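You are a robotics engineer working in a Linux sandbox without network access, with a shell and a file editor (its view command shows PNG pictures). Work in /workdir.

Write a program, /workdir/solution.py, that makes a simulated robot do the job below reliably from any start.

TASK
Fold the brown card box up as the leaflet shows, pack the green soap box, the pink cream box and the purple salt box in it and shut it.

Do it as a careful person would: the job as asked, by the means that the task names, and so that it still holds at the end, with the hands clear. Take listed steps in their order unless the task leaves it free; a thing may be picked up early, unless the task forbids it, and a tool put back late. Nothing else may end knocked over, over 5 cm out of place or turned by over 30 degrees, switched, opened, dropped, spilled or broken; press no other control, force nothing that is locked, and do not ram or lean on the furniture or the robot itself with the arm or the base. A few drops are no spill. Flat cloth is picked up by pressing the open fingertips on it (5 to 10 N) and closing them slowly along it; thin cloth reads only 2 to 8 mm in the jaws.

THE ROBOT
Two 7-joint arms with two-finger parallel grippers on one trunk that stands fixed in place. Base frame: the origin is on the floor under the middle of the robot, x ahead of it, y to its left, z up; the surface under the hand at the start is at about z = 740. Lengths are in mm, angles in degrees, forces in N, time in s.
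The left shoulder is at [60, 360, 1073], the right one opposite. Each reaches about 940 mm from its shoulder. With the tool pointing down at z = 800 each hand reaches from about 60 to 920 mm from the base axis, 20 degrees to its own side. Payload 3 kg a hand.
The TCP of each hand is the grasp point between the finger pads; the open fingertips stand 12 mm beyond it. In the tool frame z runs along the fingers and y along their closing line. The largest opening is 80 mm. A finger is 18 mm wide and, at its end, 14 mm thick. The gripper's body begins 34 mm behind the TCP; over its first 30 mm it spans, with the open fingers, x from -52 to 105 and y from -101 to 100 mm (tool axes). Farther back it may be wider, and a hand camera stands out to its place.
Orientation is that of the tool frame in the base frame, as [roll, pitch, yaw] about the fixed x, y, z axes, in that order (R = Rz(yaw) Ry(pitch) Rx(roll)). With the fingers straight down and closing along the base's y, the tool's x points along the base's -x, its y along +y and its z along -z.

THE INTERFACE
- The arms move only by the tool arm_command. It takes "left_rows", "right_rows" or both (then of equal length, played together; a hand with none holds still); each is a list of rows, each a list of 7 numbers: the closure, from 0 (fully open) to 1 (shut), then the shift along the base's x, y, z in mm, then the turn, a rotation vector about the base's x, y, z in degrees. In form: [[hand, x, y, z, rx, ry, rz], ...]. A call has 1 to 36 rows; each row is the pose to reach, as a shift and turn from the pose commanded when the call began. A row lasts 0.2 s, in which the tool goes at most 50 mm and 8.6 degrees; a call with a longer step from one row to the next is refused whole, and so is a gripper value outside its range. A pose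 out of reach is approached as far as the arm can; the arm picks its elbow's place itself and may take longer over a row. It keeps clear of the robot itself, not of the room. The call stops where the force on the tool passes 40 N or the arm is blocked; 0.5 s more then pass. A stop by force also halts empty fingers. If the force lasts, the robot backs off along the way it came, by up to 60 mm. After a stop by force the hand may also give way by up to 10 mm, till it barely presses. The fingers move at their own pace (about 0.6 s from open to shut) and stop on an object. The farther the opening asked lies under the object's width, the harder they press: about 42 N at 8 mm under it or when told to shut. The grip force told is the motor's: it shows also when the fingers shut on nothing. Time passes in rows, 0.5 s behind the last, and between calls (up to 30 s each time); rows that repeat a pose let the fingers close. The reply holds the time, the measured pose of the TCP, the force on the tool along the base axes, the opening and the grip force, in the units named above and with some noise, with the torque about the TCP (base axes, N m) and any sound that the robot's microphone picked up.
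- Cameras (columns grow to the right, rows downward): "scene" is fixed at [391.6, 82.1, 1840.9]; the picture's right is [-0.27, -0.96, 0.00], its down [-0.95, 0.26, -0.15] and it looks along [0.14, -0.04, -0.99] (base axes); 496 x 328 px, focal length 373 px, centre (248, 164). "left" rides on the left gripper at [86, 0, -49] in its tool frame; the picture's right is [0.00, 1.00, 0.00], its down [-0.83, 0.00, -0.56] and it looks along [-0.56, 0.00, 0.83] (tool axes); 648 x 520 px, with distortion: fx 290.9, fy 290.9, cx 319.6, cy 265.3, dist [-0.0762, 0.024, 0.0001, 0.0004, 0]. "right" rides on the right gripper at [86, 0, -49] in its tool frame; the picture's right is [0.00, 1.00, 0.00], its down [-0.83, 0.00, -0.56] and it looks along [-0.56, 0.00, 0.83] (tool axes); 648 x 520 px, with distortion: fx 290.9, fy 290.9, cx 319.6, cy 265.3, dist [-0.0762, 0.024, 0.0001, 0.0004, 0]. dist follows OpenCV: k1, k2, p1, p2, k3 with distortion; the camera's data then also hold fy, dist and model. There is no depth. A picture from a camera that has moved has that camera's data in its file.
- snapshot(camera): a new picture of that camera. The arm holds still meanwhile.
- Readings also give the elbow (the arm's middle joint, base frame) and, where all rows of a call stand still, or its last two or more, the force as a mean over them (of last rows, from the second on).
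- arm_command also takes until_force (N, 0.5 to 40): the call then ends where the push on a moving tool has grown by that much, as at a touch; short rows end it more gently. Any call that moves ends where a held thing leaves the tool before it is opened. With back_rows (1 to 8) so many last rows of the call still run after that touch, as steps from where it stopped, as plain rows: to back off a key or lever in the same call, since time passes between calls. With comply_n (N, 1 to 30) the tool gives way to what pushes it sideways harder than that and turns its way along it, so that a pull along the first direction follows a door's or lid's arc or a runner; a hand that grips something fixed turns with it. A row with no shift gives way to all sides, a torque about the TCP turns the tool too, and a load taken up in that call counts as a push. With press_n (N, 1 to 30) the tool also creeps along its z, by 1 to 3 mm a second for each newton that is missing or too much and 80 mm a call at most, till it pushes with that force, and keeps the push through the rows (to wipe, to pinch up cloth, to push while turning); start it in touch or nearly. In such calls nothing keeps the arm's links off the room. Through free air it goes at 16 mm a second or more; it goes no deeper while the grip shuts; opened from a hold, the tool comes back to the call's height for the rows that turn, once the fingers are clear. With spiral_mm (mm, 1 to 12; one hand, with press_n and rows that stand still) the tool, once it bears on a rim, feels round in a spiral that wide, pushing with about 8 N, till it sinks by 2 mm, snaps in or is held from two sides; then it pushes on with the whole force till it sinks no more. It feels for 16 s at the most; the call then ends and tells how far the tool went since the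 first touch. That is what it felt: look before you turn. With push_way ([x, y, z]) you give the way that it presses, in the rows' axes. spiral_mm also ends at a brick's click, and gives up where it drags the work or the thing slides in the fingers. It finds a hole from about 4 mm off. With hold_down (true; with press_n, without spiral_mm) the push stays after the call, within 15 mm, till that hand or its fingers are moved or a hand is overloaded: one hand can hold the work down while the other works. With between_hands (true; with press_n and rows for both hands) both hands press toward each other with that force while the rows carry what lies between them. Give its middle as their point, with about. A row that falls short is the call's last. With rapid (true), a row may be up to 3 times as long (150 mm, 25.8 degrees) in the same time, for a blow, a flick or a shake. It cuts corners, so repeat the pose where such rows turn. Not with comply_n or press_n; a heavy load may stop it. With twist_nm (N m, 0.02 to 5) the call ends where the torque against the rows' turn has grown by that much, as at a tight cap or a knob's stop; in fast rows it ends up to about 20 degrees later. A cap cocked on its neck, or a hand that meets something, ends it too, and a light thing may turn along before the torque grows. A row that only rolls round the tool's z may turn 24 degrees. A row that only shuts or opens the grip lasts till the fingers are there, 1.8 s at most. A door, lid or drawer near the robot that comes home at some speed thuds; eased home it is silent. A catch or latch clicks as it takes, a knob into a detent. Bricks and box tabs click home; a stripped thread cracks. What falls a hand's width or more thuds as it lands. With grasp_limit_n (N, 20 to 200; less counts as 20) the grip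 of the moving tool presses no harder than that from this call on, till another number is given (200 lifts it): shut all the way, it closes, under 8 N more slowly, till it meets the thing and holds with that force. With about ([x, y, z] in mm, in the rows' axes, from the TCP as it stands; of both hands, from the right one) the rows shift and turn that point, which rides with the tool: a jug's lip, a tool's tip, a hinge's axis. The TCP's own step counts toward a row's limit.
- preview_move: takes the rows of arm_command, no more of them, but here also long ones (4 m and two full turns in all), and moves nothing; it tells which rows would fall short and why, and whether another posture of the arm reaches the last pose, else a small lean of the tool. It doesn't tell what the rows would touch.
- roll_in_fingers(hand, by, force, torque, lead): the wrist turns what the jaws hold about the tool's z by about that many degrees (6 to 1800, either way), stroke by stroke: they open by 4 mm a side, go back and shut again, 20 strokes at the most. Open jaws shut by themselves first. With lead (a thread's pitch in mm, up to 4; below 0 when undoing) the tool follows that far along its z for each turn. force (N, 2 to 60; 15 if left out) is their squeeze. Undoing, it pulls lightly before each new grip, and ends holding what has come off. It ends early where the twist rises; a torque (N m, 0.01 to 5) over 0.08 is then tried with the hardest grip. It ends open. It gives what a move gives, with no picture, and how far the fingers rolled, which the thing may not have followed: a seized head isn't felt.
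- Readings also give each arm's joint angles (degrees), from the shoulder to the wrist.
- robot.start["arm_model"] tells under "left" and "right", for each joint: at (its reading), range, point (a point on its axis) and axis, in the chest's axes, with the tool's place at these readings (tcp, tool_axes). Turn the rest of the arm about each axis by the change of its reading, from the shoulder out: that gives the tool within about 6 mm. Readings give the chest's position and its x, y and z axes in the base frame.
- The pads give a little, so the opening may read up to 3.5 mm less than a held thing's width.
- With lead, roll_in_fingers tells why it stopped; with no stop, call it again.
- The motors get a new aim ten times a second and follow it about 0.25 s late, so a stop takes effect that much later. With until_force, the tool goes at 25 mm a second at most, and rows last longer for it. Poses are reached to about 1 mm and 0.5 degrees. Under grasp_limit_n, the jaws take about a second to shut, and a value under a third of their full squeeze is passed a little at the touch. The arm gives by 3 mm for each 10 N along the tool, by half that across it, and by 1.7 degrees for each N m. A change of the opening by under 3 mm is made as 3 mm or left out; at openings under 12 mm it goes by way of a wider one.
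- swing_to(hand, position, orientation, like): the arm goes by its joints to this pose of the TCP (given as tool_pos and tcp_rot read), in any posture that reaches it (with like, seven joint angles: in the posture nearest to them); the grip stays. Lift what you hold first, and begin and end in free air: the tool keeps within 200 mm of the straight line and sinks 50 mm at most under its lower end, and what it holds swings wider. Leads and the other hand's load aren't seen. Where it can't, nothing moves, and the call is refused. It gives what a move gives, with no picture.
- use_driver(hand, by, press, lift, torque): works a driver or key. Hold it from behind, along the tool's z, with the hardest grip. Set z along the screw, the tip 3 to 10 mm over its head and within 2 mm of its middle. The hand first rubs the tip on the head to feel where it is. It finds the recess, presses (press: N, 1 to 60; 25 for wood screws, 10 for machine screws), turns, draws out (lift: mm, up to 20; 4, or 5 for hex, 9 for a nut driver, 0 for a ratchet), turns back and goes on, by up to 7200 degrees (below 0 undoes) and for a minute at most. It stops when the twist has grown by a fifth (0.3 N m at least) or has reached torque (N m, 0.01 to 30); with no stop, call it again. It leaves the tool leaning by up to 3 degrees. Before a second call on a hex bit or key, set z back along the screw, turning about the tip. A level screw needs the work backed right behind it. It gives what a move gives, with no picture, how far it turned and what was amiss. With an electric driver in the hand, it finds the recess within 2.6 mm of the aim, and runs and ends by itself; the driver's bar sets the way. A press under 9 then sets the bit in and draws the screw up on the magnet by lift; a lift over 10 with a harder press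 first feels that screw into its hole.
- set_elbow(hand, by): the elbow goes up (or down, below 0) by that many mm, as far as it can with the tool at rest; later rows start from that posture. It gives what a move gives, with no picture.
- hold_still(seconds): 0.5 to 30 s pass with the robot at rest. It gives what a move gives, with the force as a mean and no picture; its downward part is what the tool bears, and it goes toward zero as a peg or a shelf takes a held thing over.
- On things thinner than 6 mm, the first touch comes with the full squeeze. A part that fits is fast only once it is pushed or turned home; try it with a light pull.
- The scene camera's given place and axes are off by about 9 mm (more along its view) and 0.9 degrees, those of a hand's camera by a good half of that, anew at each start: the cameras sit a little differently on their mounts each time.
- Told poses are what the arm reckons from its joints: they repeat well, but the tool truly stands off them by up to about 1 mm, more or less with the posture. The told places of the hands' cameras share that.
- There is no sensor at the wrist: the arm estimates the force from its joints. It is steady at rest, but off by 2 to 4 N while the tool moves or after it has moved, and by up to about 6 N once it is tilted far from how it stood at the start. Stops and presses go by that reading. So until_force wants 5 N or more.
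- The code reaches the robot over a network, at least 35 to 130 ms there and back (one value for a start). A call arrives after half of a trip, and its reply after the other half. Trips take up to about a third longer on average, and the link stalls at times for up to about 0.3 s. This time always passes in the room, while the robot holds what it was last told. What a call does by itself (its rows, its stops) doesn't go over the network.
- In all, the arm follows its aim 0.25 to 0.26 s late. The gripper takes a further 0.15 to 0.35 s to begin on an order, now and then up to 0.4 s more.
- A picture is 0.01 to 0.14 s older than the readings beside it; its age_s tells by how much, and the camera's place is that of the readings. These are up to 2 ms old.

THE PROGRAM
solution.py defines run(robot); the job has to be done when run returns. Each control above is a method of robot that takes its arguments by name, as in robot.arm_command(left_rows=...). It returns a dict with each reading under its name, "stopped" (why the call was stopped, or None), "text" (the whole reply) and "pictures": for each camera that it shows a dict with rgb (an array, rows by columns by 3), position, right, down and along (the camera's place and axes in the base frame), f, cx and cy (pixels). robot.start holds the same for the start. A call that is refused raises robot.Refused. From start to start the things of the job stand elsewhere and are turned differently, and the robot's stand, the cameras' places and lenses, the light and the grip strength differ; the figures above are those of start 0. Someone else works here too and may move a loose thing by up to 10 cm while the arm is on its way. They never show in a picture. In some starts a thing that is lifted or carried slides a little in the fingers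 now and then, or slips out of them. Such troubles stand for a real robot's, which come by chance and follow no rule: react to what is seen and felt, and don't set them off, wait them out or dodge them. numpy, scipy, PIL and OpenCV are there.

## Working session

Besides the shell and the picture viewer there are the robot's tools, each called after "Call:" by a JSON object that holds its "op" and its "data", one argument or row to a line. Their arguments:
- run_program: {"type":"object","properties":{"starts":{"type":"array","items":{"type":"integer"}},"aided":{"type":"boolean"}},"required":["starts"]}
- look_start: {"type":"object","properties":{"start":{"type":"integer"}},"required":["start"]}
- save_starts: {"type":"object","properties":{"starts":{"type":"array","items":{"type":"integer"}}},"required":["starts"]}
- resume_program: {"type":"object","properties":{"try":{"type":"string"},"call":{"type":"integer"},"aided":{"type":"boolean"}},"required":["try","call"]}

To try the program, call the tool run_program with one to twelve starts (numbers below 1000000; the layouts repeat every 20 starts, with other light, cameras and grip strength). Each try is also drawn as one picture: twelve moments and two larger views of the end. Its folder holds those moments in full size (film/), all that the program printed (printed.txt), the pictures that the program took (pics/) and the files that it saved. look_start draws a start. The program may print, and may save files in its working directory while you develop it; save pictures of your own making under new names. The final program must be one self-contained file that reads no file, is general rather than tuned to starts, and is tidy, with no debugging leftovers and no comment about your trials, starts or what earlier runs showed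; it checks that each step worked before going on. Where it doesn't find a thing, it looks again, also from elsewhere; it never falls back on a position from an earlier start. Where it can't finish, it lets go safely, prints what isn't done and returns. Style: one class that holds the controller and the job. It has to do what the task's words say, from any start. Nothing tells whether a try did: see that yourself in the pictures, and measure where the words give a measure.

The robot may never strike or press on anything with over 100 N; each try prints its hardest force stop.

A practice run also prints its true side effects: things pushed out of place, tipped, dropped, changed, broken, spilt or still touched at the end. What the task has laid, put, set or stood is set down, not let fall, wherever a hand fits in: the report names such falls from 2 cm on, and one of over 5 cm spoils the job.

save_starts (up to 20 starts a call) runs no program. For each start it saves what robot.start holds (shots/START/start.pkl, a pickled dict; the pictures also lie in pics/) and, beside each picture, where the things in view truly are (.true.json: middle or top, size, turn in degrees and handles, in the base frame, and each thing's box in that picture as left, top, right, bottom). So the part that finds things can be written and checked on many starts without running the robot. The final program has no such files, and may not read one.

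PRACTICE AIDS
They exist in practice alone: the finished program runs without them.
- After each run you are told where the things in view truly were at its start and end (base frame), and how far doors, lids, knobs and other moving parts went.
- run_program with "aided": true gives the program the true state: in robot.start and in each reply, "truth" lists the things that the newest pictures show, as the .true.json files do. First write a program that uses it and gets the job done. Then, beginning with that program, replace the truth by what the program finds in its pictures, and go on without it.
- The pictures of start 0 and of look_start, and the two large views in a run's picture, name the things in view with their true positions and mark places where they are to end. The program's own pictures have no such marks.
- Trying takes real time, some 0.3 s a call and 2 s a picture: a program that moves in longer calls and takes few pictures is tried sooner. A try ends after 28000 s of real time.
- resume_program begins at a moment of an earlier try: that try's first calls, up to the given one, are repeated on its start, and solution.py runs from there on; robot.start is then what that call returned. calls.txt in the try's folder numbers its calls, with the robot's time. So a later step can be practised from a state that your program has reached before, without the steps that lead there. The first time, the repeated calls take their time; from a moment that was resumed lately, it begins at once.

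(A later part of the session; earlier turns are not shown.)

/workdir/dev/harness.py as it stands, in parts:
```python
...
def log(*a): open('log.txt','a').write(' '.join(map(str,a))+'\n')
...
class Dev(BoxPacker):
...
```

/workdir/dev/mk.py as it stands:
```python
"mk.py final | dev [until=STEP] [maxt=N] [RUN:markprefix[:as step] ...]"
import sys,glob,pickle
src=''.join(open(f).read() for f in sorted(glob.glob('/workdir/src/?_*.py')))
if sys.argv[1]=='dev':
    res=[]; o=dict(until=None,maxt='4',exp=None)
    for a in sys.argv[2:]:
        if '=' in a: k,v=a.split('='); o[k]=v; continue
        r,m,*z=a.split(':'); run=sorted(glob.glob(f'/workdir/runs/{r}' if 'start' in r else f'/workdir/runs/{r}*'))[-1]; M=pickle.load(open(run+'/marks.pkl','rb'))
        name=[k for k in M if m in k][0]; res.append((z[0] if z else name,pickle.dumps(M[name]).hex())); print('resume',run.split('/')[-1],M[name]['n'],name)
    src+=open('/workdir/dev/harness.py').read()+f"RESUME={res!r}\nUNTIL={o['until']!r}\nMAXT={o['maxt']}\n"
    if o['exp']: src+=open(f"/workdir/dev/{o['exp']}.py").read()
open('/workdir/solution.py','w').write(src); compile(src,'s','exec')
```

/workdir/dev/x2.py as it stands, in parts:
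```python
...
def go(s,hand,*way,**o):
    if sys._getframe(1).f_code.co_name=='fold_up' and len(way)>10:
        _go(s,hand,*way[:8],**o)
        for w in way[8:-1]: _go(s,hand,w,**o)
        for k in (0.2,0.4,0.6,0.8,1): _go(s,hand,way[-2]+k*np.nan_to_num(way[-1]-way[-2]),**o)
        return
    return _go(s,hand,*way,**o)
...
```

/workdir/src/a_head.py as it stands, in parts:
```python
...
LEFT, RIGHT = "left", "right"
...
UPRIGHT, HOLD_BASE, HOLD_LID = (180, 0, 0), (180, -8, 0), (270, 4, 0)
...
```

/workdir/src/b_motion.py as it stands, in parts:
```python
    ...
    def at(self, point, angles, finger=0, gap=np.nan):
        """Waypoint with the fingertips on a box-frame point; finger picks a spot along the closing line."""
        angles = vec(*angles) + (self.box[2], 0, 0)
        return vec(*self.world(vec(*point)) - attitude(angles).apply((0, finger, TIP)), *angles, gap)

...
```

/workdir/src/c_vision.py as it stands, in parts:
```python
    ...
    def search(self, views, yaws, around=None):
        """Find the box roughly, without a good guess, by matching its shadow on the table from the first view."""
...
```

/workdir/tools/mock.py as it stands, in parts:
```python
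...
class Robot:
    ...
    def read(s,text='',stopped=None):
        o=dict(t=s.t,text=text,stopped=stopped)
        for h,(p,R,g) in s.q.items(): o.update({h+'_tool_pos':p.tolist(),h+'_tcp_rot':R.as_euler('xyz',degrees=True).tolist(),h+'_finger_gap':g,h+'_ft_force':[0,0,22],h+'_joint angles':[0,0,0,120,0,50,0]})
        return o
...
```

```bash
cd /workdir/tools; cat > sides.py <<'E'
"sides.py RUN..: side angles (max, rest, before roll) and roll outcome"
import sys,glob,re
for r in sys.argv[1:]:
  for f in sorted(glob.glob(f'/workdir/runs/{r}*/log.txt')):
    cur={}; mx={}; o=f.split('/')[-2]; st=''; ck=0
    for l in open(f):
        if l.startswith('---'):
            if 'far front' in l: o+=f" max {mx.get('sN')},{mx.get('sF')} rest {cur.get('sN')},{cur.get('sF')}"
            if 'roll' in l: o+=f" preroll {cur.get('sN')},{cur.get('sF')} fe {cur.get('feN')},{cur.get('feF')}"
            if 'near back' in l: break
            st=l; continue
        if 'LOCATE' in l or l.startswith('END'): continue
        for k,v in re.findall(r' (\w+)=(-?\d+)',l): cur[k]=int(v); mx[k]=max(mx.get(k,-99),int(v))
        if 'roll_front' in l and re.search(r'R \S+ F\S+ g(\d+)',l) and 5<int(re.search(r'R \S+ F\S+ g(\d+)',l)[1])<28: o+=f" tuck top {cur.get('top')} in {cur.get('inner')} s {cur.get('sN')},{cur.get('sF')}"
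        if 'click' in l and 'heard' in l: o+=f" click x{l.count('click')}@{l.split()[2]}"
        if 'TROUBLE' in l and ('roll' in st or 'lock' in st): o+=' TROUBLE'; break
    print(o)
E
python sides.py 049 051 052
```

```text
049_start21 max 149,149 rest 86,86 preroll 87,88 fe 85,84 tuck top 91 in 72 s 90,90 click x2@lock_tabs:841
049_start22 max 155,149 rest 89,86 preroll 88,87 fe 83,83 tuck top 90 in 73 s 90,90 click x2@lock_tabs:841
049_start23 max 148,150 rest 86,86 preroll 86,87 fe 83,83 tuck top 91 in 72 s 90,90 click x2@lock_tabs:841
049_start24
049_start25 max 155,150 rest 90,86 preroll 88,87 fe 83,85 tuck top 96 in 66 s 90,90 click x2@lock_tabs:841
049_start26 max 155,149 rest 90,86 preroll 87,87 fe 84,84 tuck top 90 in 72 s 90,89 click x2@lock_tabs:841
049_start27
049_start30 max 149,150 rest 86,87 preroll 86,86 fe 83,83 tuck top 91 in 72 s 90,90 click x2@lock_tabs:841
049_start31 max 152,150 rest 88,87 preroll 86,86 fe 83,83 tuck top 85 in 81 s 90,89 click x2@lock_tabs:841
049_start33
049_start37 max 156,152 rest 90,87 preroll 88,88 fe 83,83 tuck top 92 in 70 s 90,90 click x2@lock_tabs:841
049_start39 max 156,152 rest 90,87 preroll 88,86 fe 84,83 tuck top 93 in 69 s 90,90 click x2@lock_tabs:841
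051_start41 max 153,151 rest 88,87 preroll 87,87 fe 83,83 tuck top 95 in 67 s 90,90 click x2@lock_tabs:857
051_start44 max 155,150 rest 90,87 preroll 88,87 fe 83,83 tuck top 98 in 39 s 90,90 TROUBLE
051_start47 max 155,151 rest 89,87 preroll 89,87 fe 83,83 tuck top 92 in 71 s 90,90 click x2@lock_tabs:857
051_start51 max 156,152 rest 90,87
051_start52 max 154,149 rest 89,86 preroll 88,86 fe 83,85 tuck top 89 in 75 s 90,90 click x2@lock_tabs:857
051_start53 max 155,149 rest 89,86 preroll 88,86 fe 84,85 tuck top 88 in 76 s 90,89 click x2@lock_tabs:857
051_start54 max 156,152 rest 90,88 preroll 87,88 fe 83,83 tuck top 89 in 75 s 90,90 click x2@lock_tabs:857
051_start55
051_start56 max 156,153 rest 90,88
051_start57
051_start58 max 157,153 rest 90,88 preroll 87,88 fe 83,85 tuck top 93 in 70 s 90,90 click x2@lock_tabs:857
051_start59 max 157,154 rest 90,88 preroll 89,89 fe 83,82 tuck top 134 in 11 s 86,86 TROUBLE
052_start56
052_start60 max 148,147 rest 86,85 preroll 86,86 fe 83,84 tuck top 62 in 119 s 88,88 TROUBLE
052_start62 max 154,151 rest 89,87 preroll 86,87 fe 83,83 tuck top 93 in 69 s 90,90 click x2@lock_tabs:887
052_start63 max 148,147 rest 86,85 preroll 85,86 fe 82,83 tuck top 38 in 110 s 85,85 TROUBLE
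052_start64 max 155,150 rest 89,86 preroll 87,86 fe 83,85 tuck top 90 in 73 s 90,90 click x2@lock_tabs:887
052_start65 max 154,149 rest 88,86 preroll 87,86 fe 84,84 tuck top 96 in 65 s 90,90 click x2@lock_tabs:887
052_start66 max 151,148 rest 88,86 preroll 88,86 fe 83,83 tuck top 82 in 85 s 90,89 click x2@lock_tabs:887
052_start68 max 155,149 rest 89,86 preroll 86,86 fe 82,82 tuck top 84 in 80 s 90,89 click x2@lock_tabs:887
052_start71 max 153,149 rest 88,86 preroll 89,86 fe 84,84 tuck top 95 in 67 s 90,90 click x2@lock_tabs:887
052_start75 max 153,148 rest 88,86 preroll 87,86 fe 83,85 tuck top 96 in 65 s 90,90 click x2@lock_tabs:887
052_start77
052_start79
```

```bash
cd /workdir/tools; cat > deep.py <<'E'
"deep.py RUN..: hand place at the end of the side bend"
import sys,glob,re
for r in sys.argv[1:]:
  for f in sorted(glob.glob(f'/workdir/runs/{r}*/log.txt')):
    cur={}; L=open(f).read().split('\n'); st=''; o=f.split('/')[-2][-2:]; err=''
    for i,l in enumerate(L):
        if l.startswith('---'): st=l
        if 'LOCATE' in l: err=(re.search(r'err (\S+)',l) or [0,'?'])[1]; continue
        for k,v in re.findall(r' (\w+)=(-?\d+)',l): cur[k]=int(v)
        if 'side' in st and 'fold_up' in l and i+2<len(L) and 'fold_up' in L[i+1] and 'inspect' in L[i+2]:
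            m=re.search(r'R (\S+) F(\S+)',l)
            if m:
                x,y,z=eval(m[1]); s='NF'[x>0]; nx=dict(re.findall(r' (\w+)=(-?\d+)',L[i+1])); ms=re.search(rf's{s} (\d+)/(\d+)',L[i+4])
                o+=f" | {s} x{abs(x):.0f} z{z:.1f} F{m[2]} s{cur['s'+s]} ear{cur.get('fe'+s)} rest {ms and ms[0][3:]} ear{nx.get('fe'+s)}"
    print(o)
E
python deep.py 051 052 053
```

```text
41 | N x55 z23.8 F-4,0,8 s153 ear-50 rest 89/88 ear-24 | F x58 z24.7 F6,-0,8 s151 ear-44 rest 89/87 ear-19
44 | N x57 z22.3 F-6,-2,7 s155 ear-59 rest 90/90 ear-29 | F x59 z25.4 F7,-2,8 s150 ear-42 rest 88/87 ear-18
47 | N x58 z22.3 F-8,-3,7 s155 ear-57 rest 90/89 ear-28 | F x59 z24.8 F8,-3,8 s151 ear-45 rest 89/87 ear-19
51 | N x57 z21.7 F-8,-3,7 s156 ear-61 rest 90/90 ear-30 | F x59 z24.6 F8,-2,9 s152 ear-48 rest 89/87 ear-21
52 | N x57 z22.4 F-7,-2,7 s154 ear-55 rest 89/89 ear-27 | F x59 z25.8 F5,-5,10 s149 ear-36 rest 88/86 ear-16
53 | N x57 z22.0 F-6,-2,9 s155 ear-58 rest 90/89 ear-28 | F x59 z26.6 F3,-2,11 s149 ear-35 rest 88/86 ear-15
54 | N x57 z21.5 F-7,-1,4 s156 ear-62 rest 91/90 ear-32 | F x58 z24.4 F5,-3,6 s152 ear-49 rest 89/88 ear-22
55
56 | N x57 z21.7 F-6,1,7 s156 ear-61 rest 91/90 ear-31 | F x58 z24.3 F5,-2,6 s153 ear-50 rest 89/88 ear-22
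57
58 | F x58 z23.1 F7,-2,5 s153 ear-53 rest 90/88 ear-24 | N x57 z20.6 F-7,0,4 s157 ear-64 rest 91/90 ear-33
59 | N x58 z21.2 F-6,-2,6 s157 ear-64 rest 91/90 ear-32 | F x58 z23.2 F6,-2,8 s154 ear-55 rest 90/88 ear-26
56
60 | N x54 z26.0 F-3,3,10 s148 ear-34 rest 88/86 ear-14 | F x60 z26.5 F4,-4,10 s147 ear-29 rest 88/85 ear-12
62 | N x55 z23.1 F-4,0,8 s154 ear-56 rest 90/89 ear-27 | F x59 z24.8 F6,-1,8 s151 ear-43 rest 87/87 ear-18
63 | N x54 z26.1 F-5,2,12 s148 ear-34 rest 87/86 ear-14 | F x59 z27.0 F7,-3,11 s147 ear-29 rest 87/85 ear-12
64 | N x57 z22.3 F-5,-0,8 s155 ear-59 rest 89/89 ear-29 | F x59 z25.6 F8,-0,9 s150 ear-38 rest 88/86 ear-16
65 | F x59 z25.6 F9,-2,11 s149 ear-35 rest 88/86 ear-15 | N x56 z22.7 F-3,-2,8 s154 ear-53 rest 89/88 ear-26
66 | N x54 z24.7 F-2,0,10 s151 ear-44 rest 88/88 ear-19 | F x60 z26.3 F9,-3,10 s148 ear-31 rest 87/86 ear-13
68 | N x56 z22.9 F-5,-2,8 s155 ear-57 rest 90/89 ear-28 | F x59 z26.2 F7,-1,10 s149 ear-35 rest 87/86 ear-15
71 | N x55 z23.2 F-5,-1,7 s153 ear-52 rest 88/88 ear-25 | F x59 z25.9 F6,-3,10 s149 ear-35 rest 87/86 ear-15
75 | N x54 z23.4 F-1,1,9 s153 ear-52 rest 89/88 ear-24 | F x59 z26.9 F5,-0,10 s148 ear-31 rest 87/86 ear-13
77
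79
79 | N x57 z21.2 F-10,2,6 s157 ear-64 rest 92/92 ear-33
```

```bash
cd /workdir/runs; for r in 051_start59 051_start44; do echo $r; awk '/--- lift the front/,/TROUBLE/' $r/log.txt | cut -c1-170 | sed 's/L [-0-9.,]* F[-0-9,]* g[0-9.]* R/R/' | head -36; done
```

```text
051_start59
--- lift the front wall (call 74)
75 [117] lift_front:791 R 0.2,-236.2,119.1 F-1,-1,1 g0.0 
76 [118] peel:715 R 0.7,-230.6,19.4 F-2,-2,-0 g0.0 
77 [119] peel:718 R 0.7,-230.9,5.2 F-1,-1,0 g0.0 
78 [120] peel:719 R 1.0,-231.1,1.2 F-1,-0,0 g0.0 TOUCH
79 [122] peel:722 R 0.2,-230.5,1.2 F-1,-1,1 g0.0 
80 [123] press_harder:647 L 1.7,84.1,3.8 F-5,4,27 g80.0 
81 [127] peel:729 R -0.5,-159.5,103.1 F-0,0,1 g0.0 brown@452,117,741,-6,0 inner=-2 top=3 front=5 
82 [128] lift_front:793 R -0.4,-198.6,115.1 F0,-1,-1 g0.0 
83 [129] inspect:623 R -0.2,-215.4,140.2 F1,-1,-1 g0.0 
84 [129] locate:454 snap right
   LOCATE moved 0.9 450.4,117.5,-5.3 err -1.2,0.2,0.3 front 10/5 0.2s
--- roll the inner wall in (call 84)
85 [131] roll_front:818 R -1.1,-233.8,7.0 F-1,-1,-0 g0.0 
86 [133] roll_front:819 R -0.9,-202.6,54.3 F-5,-8,1 g0.0 inner=13 top=21 front=15 
87 [134] roll_front:820 R -0.5,-167.9,71.4 F1,-4,2 g39.8 inner=18 top=50 front=31 
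88 [136] roll_front:821 R -0.7,-121.8,52.2 F-1,-3,-0 g39.8 inner=16 top=96 front=38 sN=88 
89 [138] roll_front:823 L 1.9,85.1,3.8 F-4,4,27 g80.0 
90 [140] roll_front:825 R -0.5,-166.0,78.8 F-0,0,-2 g42.9 inner=6 top=52 front=17 
91 [143] roll_front:826 R -0.3,-84.9,66.6 F-1,-9,8 g43.0 inner=11 front=25 top=114 feN=92 feF=93 sN=90 
92 [144] roll_front:828 R -0.1,-84.4,51.2 F-1,-8,4 g43.4 front=16 top=135 feN=108 feF=107 sF=86 sN=86 
93 [147] roll_front:831 L 1.4,229.6,129.0 F-1,-0,0 g80.0 brown@452,124,742,-5,0 front=8 feN=89 feF=89 top=132 
94 [150] roll_front:833 R -0.4,-85.6,33.0 F-1,3,8 g10.5 brown@452,136,743,-5,1 front=1 top=134 feF=84 feN=84 
95 [152] roll_front:839 R -0.4,-78.8,37.2 F-1,-1,1 g29.5 brown@452,140,742,-5,0 front=6 top=126 feF=83 feN=83 
--- lock the tabs (call 95)
96 [153] lock_tabs:849 R -0.0,-78.2,17.4 F1,0,4 g29.4 front=0 top=148 feF=94 feN=94 
97 [155] lock_tabs:850 R 0.7,-83.3,22.2 F0,2,13 g18.6 brown@453,137,742,-6,0 inner=6 feF=89 feN=89 
98 [156] lock_tabs:853 R 0.7,-82.7,23.5 F-0,0,3 g19.5 inner=10 top=142 
99 [163] lock_tabs:854 R 0.8,-82.3,25.9 F-4,-1,9 g15.1 inner=6 top=144 feF=87 feN=87 
100 [164] lock_tabs:853 R 1.2,-81.5,26.4 F-1,0,2 g16.2 brown@454,139,742,-6,0 inner=10 top=140 
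101 [170] lock_tabs:854 R 1.1,-82.4,28.9 F-2,-2,7 g12.8 inner=7 feF=86 feN=86 
102 [172] lock_tabs:853 R 1.8,-82.3,30.0 F-0,-2,2 g15.4 brown@455,142,742,-6,0 inner=10 top=134 feF=83 feN=83 
103 [174] lock_tabs:854 R 1.5,-83.0,32.0 F-0,-4,9 g13.0 inner=6 
104 [176] lock_tabs:853 R 1.5,-83.7,33.4 F-0,-3,4 g14.8 brown@455,147,742,-6,0 inner=8 top=126 
105 [178] lock_tabs:854 R 1.9,-83.7,36.5 F-1,-5,13 g11.7 brown@456,149,742,-6,0 inner=4 
106 [180] lock_tabs:853 R 1.6,-82.7,32.7 F0,-2,1 g13.3 brown@457,160,742,-6,0 inner=6 top=116 
051_start44
--- lift the front wall (call 75)
76 [127] lift_front:791 R 0.3,-235.6,119.3 F-0,0,-1 g0.0 
77 [128] peel:715 R 0.4,-229.9,19.7 F1,-1,-0 g0.0 
78 [129] peel:718 R -0.3,-230.1,5.4 F-1,-0,-0 g0.0 
79 [130] peel:719 R -0.4,-229.9,0.8 F1,1,0 g0.0 TOUCH
80 [131] peel:722 R 0.6,-230.5,0.9 F-0,0,0 g0.0 
81 [132] press_harder:647 L 1.6,85.3,3.6 F-6,1,27 g80.0 
82 [137] peel:729 R 0.3,-159.9,102.8 F-0,-1,0 g0.0 top=4 front=12 
83 [138] lift_front:793 R 0.1,-199.0,115.4 F-0,-0,-2 g0.0 
84 [138] inspect:623 R -0.3,-215.3,139.4 F0,0,-0 g0.0 
85 [138] locate:454 snap right
   LOCATE moved 2.1 500.6,157.2,-0.8 err 1.8,1.4,-0.1 front 14/12 0.2s
--- roll the inner wall in (call 85)
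86 [141] roll_front:818 R 1.2,-234.8,7.2 F-1,-1,-0 g0.0 
87 [142] roll_front:819 R 0.4,-201.5,53.6 F-1,-5,0 g0.0 inner=4 top=11 front=28 
88 [144] roll_front:820 R 0.9,-168.8,71.7 F1,-3,1 g39.6 inner=8 top=16 front=54 feN=85 sF=86 sN=86 
89 [146] roll_front:821 R 0.9,-121.9,53.0 F-1,-1,2 g39.9 top=9 front=90 inner=2 feF=90 feN=90 
90 [148] roll_front:823 L -0.5,85.5,3.6 F-5,1,27 g80.0 
91 [150] roll_front:825 R 1.0,-166.9,78.7 F0,0,-2 g42.6 top=8 front=62 feF=85 feN=86 
92 [152] roll_front:826 R 0.8,-84.2,65.4 F-0,-3,2 g42.6 top=46 inner=13 front=91 feF=94 feN=96 sF=84 
93 [154] roll_front:828 R 1.0,-81.8,52.1 F-0,0,5 g43.4 top=75 front=88 feN=94 sF=86 
94 [156] roll_front:831 L -0.1,229.9,129.2 F-0,-2,0 g80.0 top=78 inner=11 
95 [158] roll_front:833 R 1.4,-78.3,40.4 F-0,-0,0 g27.3 brown@500,158,741,-1,0 top=98 inner=39 front=90 feF=92 feN=92 sF=90 sN=90 stopped in row 7 (right hand): the held 
   TROUBLE a move was cut short (stopped in row 7 (right hand): the held thing left the tool; the commanded pose is now the measured one)
```

```bash
cd /workdir; cat > dev/x3.py <<'E'

def lock_tabs(self):
    def astride(z, gap, rows=1, y=-86):
        return [self.at((0, y, z), UPRIGHT, gap=gap)] * rows
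    self.go(RIGHT, *astride(16, np.nan, y=-79), step=8)
    self.go(RIGHT, *astride(16, 0, 6))
    for gap in (10.5, 9.5, 11.5, 12.5):
        if self.clicks < 2:
            self.go(RIGHT, *astride(20, 16, 3), step=4.5)
            self.go(RIGHT, *astride(20, gap, 5), step=4.5)
            self.go(RIGHT, *astride(12, gap, 2), step=3)
            self.go(RIGHT, *astride(6, gap, 2), step=3)
    if self.clicks < 2:
        self.go(RIGHT, *astride(20, 16, 3), step=4.5)
        self.go(RIGHT, *astride(20, 24, 3,y=-82), step=4.5)
        self.go(RIGHT, *astride(6, 24, 3,y=-82), step=3)
        self.go(RIGHT, *astride(6, 24, 1,y=-88),*astride(6, 24, 1,y=-76),*astride(6, 24, 1,y=-82), step=3)
        self.go(RIGHT, *astride(10, 16, 4), step=3)
        self.go(RIGHT, *astride(10, 7, 5), step=3)
        self.go(RIGHT, *astride(10, 0, 5), step=3)
    self.go(RIGHT, *astride(20, 16, 3), step=4.5)
    raise SystemExit
Dev.lock_tabs=lock_tabs
E
python dev/mk.py dev exp=x3 "052_start60:lock the" "052_start63:lock the"
```

```text
resume 052_start60 115 lock the tabs
resume 052_start63 118 lock the tabs
```

Call:
{"op": "resume_program", "data": {
  "try": "052_start60",
  "call": 115,
  "aided": true
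}}

```text
start 60: the program ran to its end; ended at 227 s after 31 calls; force stops 0; side effects: post box front is still touched; post box inner is still touched; picture: runs/054_start60/film.png
truly, at the start (base frame, mm): brown card box middle [687.0, 136.0, 741.0], turned 35.0 degrees; green soap box middle [445.0, -235.0, 751.0], turned -121.0 degrees; brown card box inside top [686.0, 138.0, 743.0], turned 35.0 degrees; pink cream box middle [558.0, -128.0, 751.0], turned -115.0 degrees; purple salt box middle [445.0, -75.0, 751.0], turned 100.0 degrees; brown card box back wall middle [617.0, 235.0, 741.0], turned to -0.0 degrees (shut 90.0, open 0.0); brown card box lid middle [550.0, 329.0, 741.0], turned to 0.0 degrees (shut 90.0, open 0.0); brown card box right lid wing middle [634.0, 393.0, 741.0], turned to 0.0 degrees (shut 90.0, open 0.0); brown card box right back ear middle [713.0, 299.0, 741.0], turned to 0.0 degrees (shut 90.0, open 0.0); brown card box left lid wing middle [463.0, 272.0, 741.0], turned to 0.0 degrees (shut 90.0, open 0.0); brown card box left back ear middle [525.0, 166.0, 741.0], turned to 0.0 degrees (shut 90.0, open 0.0); brown card box lid flap middle [487.0, 420.0, 741.0], turned to 0.0 degrees (shut 90.0, open 0.0); brown card box right side middle [781.0, 203.0, 741.0], turned to -0.0 degrees (shut 90.0, open 0.0); brown card box left side middle [592.0, 69.0, 741.0], turned to 0.0 degrees (shut 90.0, open 0.0); brown card box left front ear middle [660.0, -27.0, 741.0], turned to -0.0 degrees (shut 90.0, open 0.0); brown card box inner wall middle [793.0, -15.0, 741.0], turned to -0.0 degrees (shut 90.0, open 0.0)
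truly, at the end (base frame, mm): brown card box middle [536.0, 198.0, 742.0], turned -11.0 degrees; brown card box inside top [537.0, 200.0, 744.0], turned -11.0 degrees; pink cream box middle [558.0, -128.0, 751.0], turned -115.0 degrees; brown card box inner wall middle [521.0, 119.0, 776.0], turned to 106.5 degrees (shut 90.0, open 0.0); brown card box front wall middle [519.0, 108.0, 772.0], turned to 89.4 degrees (shut 90.0, open 0.0); brown card box wall top middle [519.0, 112.0, 803.0], turned to 64.2 degrees (shut 90.0, open 0.0); brown card box left front ear middle [463.0, 123.0, 773.0], turned to 89.6 degrees (shut 90.0, open 0.0); brown card box left side middle [451.0, 215.0, 772.0], turned to 88.2 degrees (shut 90.0, open 0.0); brown card box right side middle [622.0, 182.0, 772.0], turned to 88.2 degrees (shut 90.0, open 0.0); brown card box lid middle [582.0, 430.0, 741.0], turned to 0.1 degrees (shut 90.0, open 0.0); brown card box right lid wing middle [685.0, 414.0, 742.0], turned to 0.2 degrees (shut 90.0, open 0.0); brown card box left lid wing middle [479.0, 454.0, 742.0], turned to 0.1 degrees (shut 90.0, open 0.0); brown card box back wall middle [559.0, 317.0, 742.0], turned to 0.4 degrees (shut 90.0, open 0.0); brown card box lid flap middle [603.0, 539.0, 742.0], turned to 0.1 degrees (shut 90.0, open 0.0); brown card box right back ear middle [651.0, 295.0, 770.0], turned to -12.2 degrees (shut 90.0, open 0.0); brown card box left back ear middle [466.0, 331.0, 770.0], turned to -13.8 degrees (shut 90.0, open 0.0)
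truly, parts that move: brown card box back wall turns from 90 (shut) to 0 (open) degrees: -0 at the start, -1.2 to 0.6 on the way, 0.4 at the end; brown card box lid turns from 90 (shut) to 0 (open) degrees: 0 at the start, -0.1 to 0.2 on the way, 0.1 at the end; brown card box right lid wing turns from 90 (shut) to 0 (open) degrees: 0 at the start, 0 to 0.2 on the way, 0.2 at the end; brown card box right back ear turns from 90 (shut) to 0 (open) degrees: 0 at the start, -29 to 0.1 on the way, -12.2 at the end; brown card box left lid wing turns from 90 (shut) to 0 (open) degrees: 0 at the start, 0 to 0.1 on the way, 0.1 at the end; brown card box left back ear turns from 90 (shut) to 0 (open) degrees: 0 at the start, -33.5 to 0.1 on the way, -13.8 at the end; brown card box lid flap turns from 90 (shut) to 0 (open) degrees: 0 at the start, 0 to 0.1 on the way, 0.1 at the end; brown card box right side turns from 90 (shut) to 0 (open) degrees: -0 at the start, -0 to 147.4 on the way, 88.2 at the end
dev stop
```

Call:
{"op": "resume_program", "data": {
  "try": "052_start63",
  "call": 118,
  "aided": true
}}

```text
start 63: the program ran to its end; ended at 225 s after 30 calls; force stops 0; side effects: post box front is still touched; post box inner is still touched; picture: runs/055_start63/film.png
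truly, at the start (base frame, mm): brown card box middle [651.0, 56.0, 741.0], turned 19.0 degrees; green soap box middle [451.0, -79.0, 751.0], turned 140.0 degrees; brown card box inside top [651.0, 58.0, 743.0], turned 19.0 degrees; pink cream box middle [504.0, -362.0, 751.0], turned -73.0 degrees; purple salt box middle [690.0, -346.0, 751.0], turned -32.0 degrees; brown card box back wall middle [612.0, 171.0, 741.0], turned to -0.0 degrees (shut 90.0, open 0.0); brown card box right back ear middle [723.0, 205.0, 741.0], turned to 0.0 degrees (shut 90.0, open 0.0); brown card box left front ear middle [580.0, -92.0, 741.0], turned to -0.0 degrees (shut 90.0, open 0.0); brown card box right side middle [761.0, 94.0, 741.0], turned to -0.0 degrees (shut 90.0, open 0.0); brown card box left back ear middle [504.0, 130.0, 741.0], turned to 0.0 degrees (shut 90.0, open 0.0); brown card box lid middle [575.0, 280.0, 741.0], turned to 0.0 degrees (shut 90.0, open 0.0); brown card box left side middle [542.0, 19.0, 741.0], turned to 0.0 degrees (shut 90.0, open 0.0); brown card box right lid wing middle [673.0, 317.0, 741.0], turned to 0.0 degrees (shut 90.0, open 0.0); brown card box left lid wing middle [475.0, 250.0, 741.0], turned to 0.0 degrees (shut 90.0, open 0.0); brown card box front wall middle [690.0, -58.0, 741.0], turned to -0.0 degrees (shut 90.0, open 0.0); leaflet middle [942.0, 76.0, 873.0], turned -80.0 degrees
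truly, at the end (base frame, mm): brown card box middle [535.0, 199.0, 743.0], turned -11.0 degrees; brown card box inside top [535.0, 201.0, 744.0], turned -11.0 degrees; pink cream box middle [504.0, -362.0, 751.0], turned -73.0 degrees; purple salt box middle [690.0, -346.0, 751.0], turned -32.0 degrees; brown card box inner wall middle [519.0, 119.0, 776.0], turned to 109.8 degrees (shut 90.0, open 0.0); brown card box front wall middle [517.0, 109.0, 773.0], turned to 89.6 degrees (shut 90.0, open 0.0); brown card box wall top middle [518.0, 112.0, 803.0], turned to 61.4 degrees (shut 90.0, open 0.0); brown card box left front ear middle [461.0, 124.0, 773.0], turned to 89.6 degrees (shut 90.0, open 0.0); brown card box right side middle [621.0, 182.0, 772.0], turned to 88.1 degrees (shut 90.0, open 0.0); brown card box left side middle [449.0, 216.0, 772.0], turned to 88.1 degrees (shut 90.0, open 0.0); brown card box lid middle [581.0, 431.0, 741.0], turned to 0.1 degrees (shut 90.0, open 0.0); brown card box right lid wing middle [684.0, 414.0, 742.0], turned to 0.1 degrees (shut 90.0, open 0.0); brown card box left lid wing middle [479.0, 455.0, 742.0], turned to 0.1 degrees (shut 90.0, open 0.0); brown card box back wall middle [558.0, 318.0, 742.0], turned to 0.5 degrees (shut 90.0, open 0.0); brown card box lid flap middle [602.0, 540.0, 742.0], turned to 0.2 degrees (shut 90.0, open 0.0); brown card box right back ear middle [650.0, 296.0, 770.0], turned to -12.2 degrees (shut 90.0, open 0.0)
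truly, parts that move: brown card box back wall turns from 90 (shut) to 0 (open) degrees: -0 at the start, -3.9 to 0.5 on the way, 0.5 at the end; brown card box right back ear turns from 90 (shut) to 0 (open) degrees: 0 at the start, -29 to 0.1 on the way, -12.2 at the end; brown card box left front ear turns from 90 (shut) to 0 (open) degrees: -0 at the start, -33.7 to 150.7 on the way, 89.6 at the end; brown card box right side turns from 90 (shut) to 0 (open) degrees: -0 at the start, -0 to 147.4 on the way, 88.1 at the end; brown card box left back ear turns from 90 (shut) to 0 (open) degrees: 0 at the start, -33.7 to 0.1 on the way, -14.1 at the end; brown card box lid turns from 90 (shut) to 0 (open) degrees: 0 at the start, -2.5 to 0.4 on the way, 0.1 at the end; brown card box left side turns from 90 (shut) to 0 (open) degrees: 0 at the start, 0 to 148.4 on the way, 88.1 at the end; brown card box right lid wing turns from 90 (shut) to 0 (open) degrees: 0 at the start, 0 to 0.1 on the way, 0.1 at the end
dev stop
```

```bash
cd /workdir/runs; cut -c1-150 054_start60/log.txt | sed 's/lock_tabs:[0-9]*//' | head -34;  cut -c1-150 055_start63/log.txt | sed 's/lock_tabs:[0-9]*//' | sed -n '3,12p;20,30p'
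```

```text
116 [180] run:1244 brown@537,201,741,-11,0 green@445,-235,751,-121,0 pink@558,-128,751,-115,0 purple@445,-75,751,100,0 inner=96 top=47 front=87 feN=89
--- lock the tabs (call 116)
117 [181]  R 0.7,-78.2,18.1 F-3,0,4 g30.3 inner=102 top=53 
118 [184]  R 0.5,-85.6,17.7 F-2,0,2 g8.8 front=90 inner=119 top=60 
119 [186]  R -0.3,-86.1,19.7 F-1,3,-2 g16.3 brown@536,198,742,-11,0 inner=114 top=56 
120 [188]  R -0.3,-86.2,20.2 F-2,3,-2 g10.2 brown@537,201,742,-11,0 inner=120 
121 [189]  R 0.5,-85.3,17.8 F-6,-2,11 g11.2 
122 [190]  R 0.8,-85.0,17.4 F-9,-5,22 g11.6 inner=116 top=60 
123 [192]  R 0.4,-86.4,19.4 F-1,-0,-2 g16.0 brown@537,198,742,-11,0 inner=112 top=58 
124 [194]  R 0.3,-86.4,19.6 F-1,-0,-3 g9.5 brown@537,201,742,-11,1 inner=120 
125 [196]  R 0.5,-85.8,17.7 F-1,-5,9 g9.5 top=60 
126 [197]  R 0.9,-85.3,17.3 F-4,-9,20 g9.9 inner=115 top=63 
127 [198]  R -0.4,-86.0,19.7 F-0,-2,-1 g16.7 brown@536,198,742,-11,1 inner=112 top=59 
128 [200]  R -0.4,-86.0,19.6 F-0,-2,-1 g11.2 brown@536,200,742,-11,1 inner=118 
129 [202]  R 0.1,-85.1,17.6 F-2,-4,9 g11.6 
130 [203]  R 0.6,-84.6,17.2 F-4,-7,20 g11.9 inner=112 top=64 
131 [205]  R -0.2,-86.2,20.1 F-0,1,-2 g16.7 brown@536,198,743,-11,1 inner=110 top=60 
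132 [207]  R -0.1,-86.2,20.0 F-0,1,-2 g11.9 brown@537,200,743,-11,1 inner=115 
133 [208]  R 0.6,-85.3,17.5 F-3,-3,9 g12.2 brown@537,200,741,-11,0 
134 [209]  R 0.9,-84.8,17.0 F-6,-6,20 g13.3 inner=110 top=65 
135 [211]  R -0.0,-86.3,20.5 F1,1,-3 g16.0 brown@536,198,743,-11,1 inner=112 top=59 
136 [212]  R -0.0,-82.2,20.4 F-1,0,-2 g24.5 brown@536,198,741,-11,0 inner=106 front=89 top=54 
137 [214]  R 0.8,-80.4,17.3 F-5,-4,18 g24.8 inner=100 top=60 
138 [216]  R 1.3,-81.8,17.6 F-1,-0,-1 g24.1 inner=102 stopped in row 3 (right hand): the held thing left the tool; the commanded pose is
139 [219]  R 2.2,-77.9,16.7 F0,1,19 g24.1 brown@539,203,743,-11,1 inner=93 top=69 
140 [220]  R 2.1,-84.3,16.8 F-2,0,2 g9.2 brown@539,203,741,-11,0 inner=109 top=71 stopped in row 5 (right hand): the held thing left the
141 [221]  R 2.0,-83.8,16.8 F0,-1,10 g15.6 brown@539,201,741,-11,0 inner=103 top=70 
142 [223]  R 1.9,-85.2,16.8 F-1,-2,12 g9.2 inner=111 
143 [225]  R 1.9,-85.1,16.7 F-1,-3,13 g8.8 
144 [226]  R -0.1,-85.8,18.9 F-1,0,-2 g16.3 brown@536,198,742,-11,1 inner=106 top=64 
145 [226] run:1250 snap left
146 [226] run:1250 snap right
END sN=88 sF=88 feN=90 feF=90 front=89 top=64 inner=106 back=0 lid=0 wN=0 wF=0
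120 [182]  R 1.3,-77.9,18.9 F1,-1,9 g30.5 inner=107 top=47 
121 [184]  R 1.2,-85.9,18.0 F-0,-3,8 g8.6 brown@537,202,742,-11,0 front=90 inner=122 top=57 sF=88 sN=88 
122 [186]  R 0.7,-85.7,18.9 F0,-0,-0 g16.3 brown@536,199,742,-11,0 inner=118 top=52 
123 [187]  R 0.7,-85.8,18.9 F0,-1,-0 g10.3 brown@536,201,742,-11,0 inner=121 top=56 stopped in row 3 (right hand): the held thing left t
124 [188]  R -0.2,-86.3,19.7 F1,-1,-0 g11.3 
125 [189]  R 0.6,-85.2,18.0 F-2,-5,12 g11.3 
126 [190]  R 0.8,-84.8,17.6 F-5,-10,23 g12.0 inner=116 top=60 
127 [192]  R -0.2,-86.2,20.1 F0,-0,-0 g16.6 brown@535,198,742,-11,0 inner=114 top=56 
128 [195]  R -0.4,-86.2,19.6 F0,0,-0 g10.6 brown@535,201,742,-11,0 inner=120 
129 [196]  R 0.5,-85.2,18.1 F-2,-4,12 g10.8 top=58 
137 [209]  R 0.5,-85.1,17.7 F-0,-4,11 g12.2 brown@536,201,741,-11,0 
138 [210]  R 0.7,-84.7,17.2 F-3,-6,20 g13.0 inner=110 top=65 
139 [212]  R -0.0,-85.9,19.7 F1,-0,-1 g16.3 brown@535,199,742,-11,1 top=60 
140 [214]  R 0.1,-81.8,20.1 F1,-2,-0 g22.1 top=53 
141 [216]  R 0.7,-80.8,17.8 F-4,-7,22 g25.2 inner=101 top=59 
142 [218]  R 2.2,-79.0,17.2 F0,-1,19 g24.7 brown@537,202,743,-11,1 inner=96 front=89 top=65 
143 [220]  R 2.0,-84.5,17.1 F3,1,12 g17.0 brown@539,203,753,-12,7 inner=105 top=68 lid=-2 back=-4 
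144 [222]  R 1.7,-84.0,17.1 F3,2,11 g9.1 brown@538,204,742,-11,0 inner=112 lid=0 back=-1 
145 [223]  R 1.6,-84.1,17.0 F2,0,11 g8.9 
146 [225]  R -0.2,-85.9,20.3 F1,-0,-0 g15.8 brown@535,199,743,-11,1 inner=110 top=61 
147 [225] run:1250 snap left
```

```bash
cd /workdir/runs; ls 054_start60 054_start60/pics | tail -22; python - <<'E'
import glob,json
from PIL import Image
f=sorted(glob.glob('/workdir/runs/054_start60/pics/*right.png'))[-1]; print(f)
Image.open(f).resize((1296,1040),Image.LANCZOS).save('/workdir/view/a.png')
E
```

```text
054_start60:
calls.txt
film
film.png
joints.txt
log.txt
marks.pkl
pics
printed.txt
solution.py

054_start60/pics:
175_left.json
175_left.png
176_right.json
176_right.png
/workdir/runs/054_start60/pics/176_right.png
```

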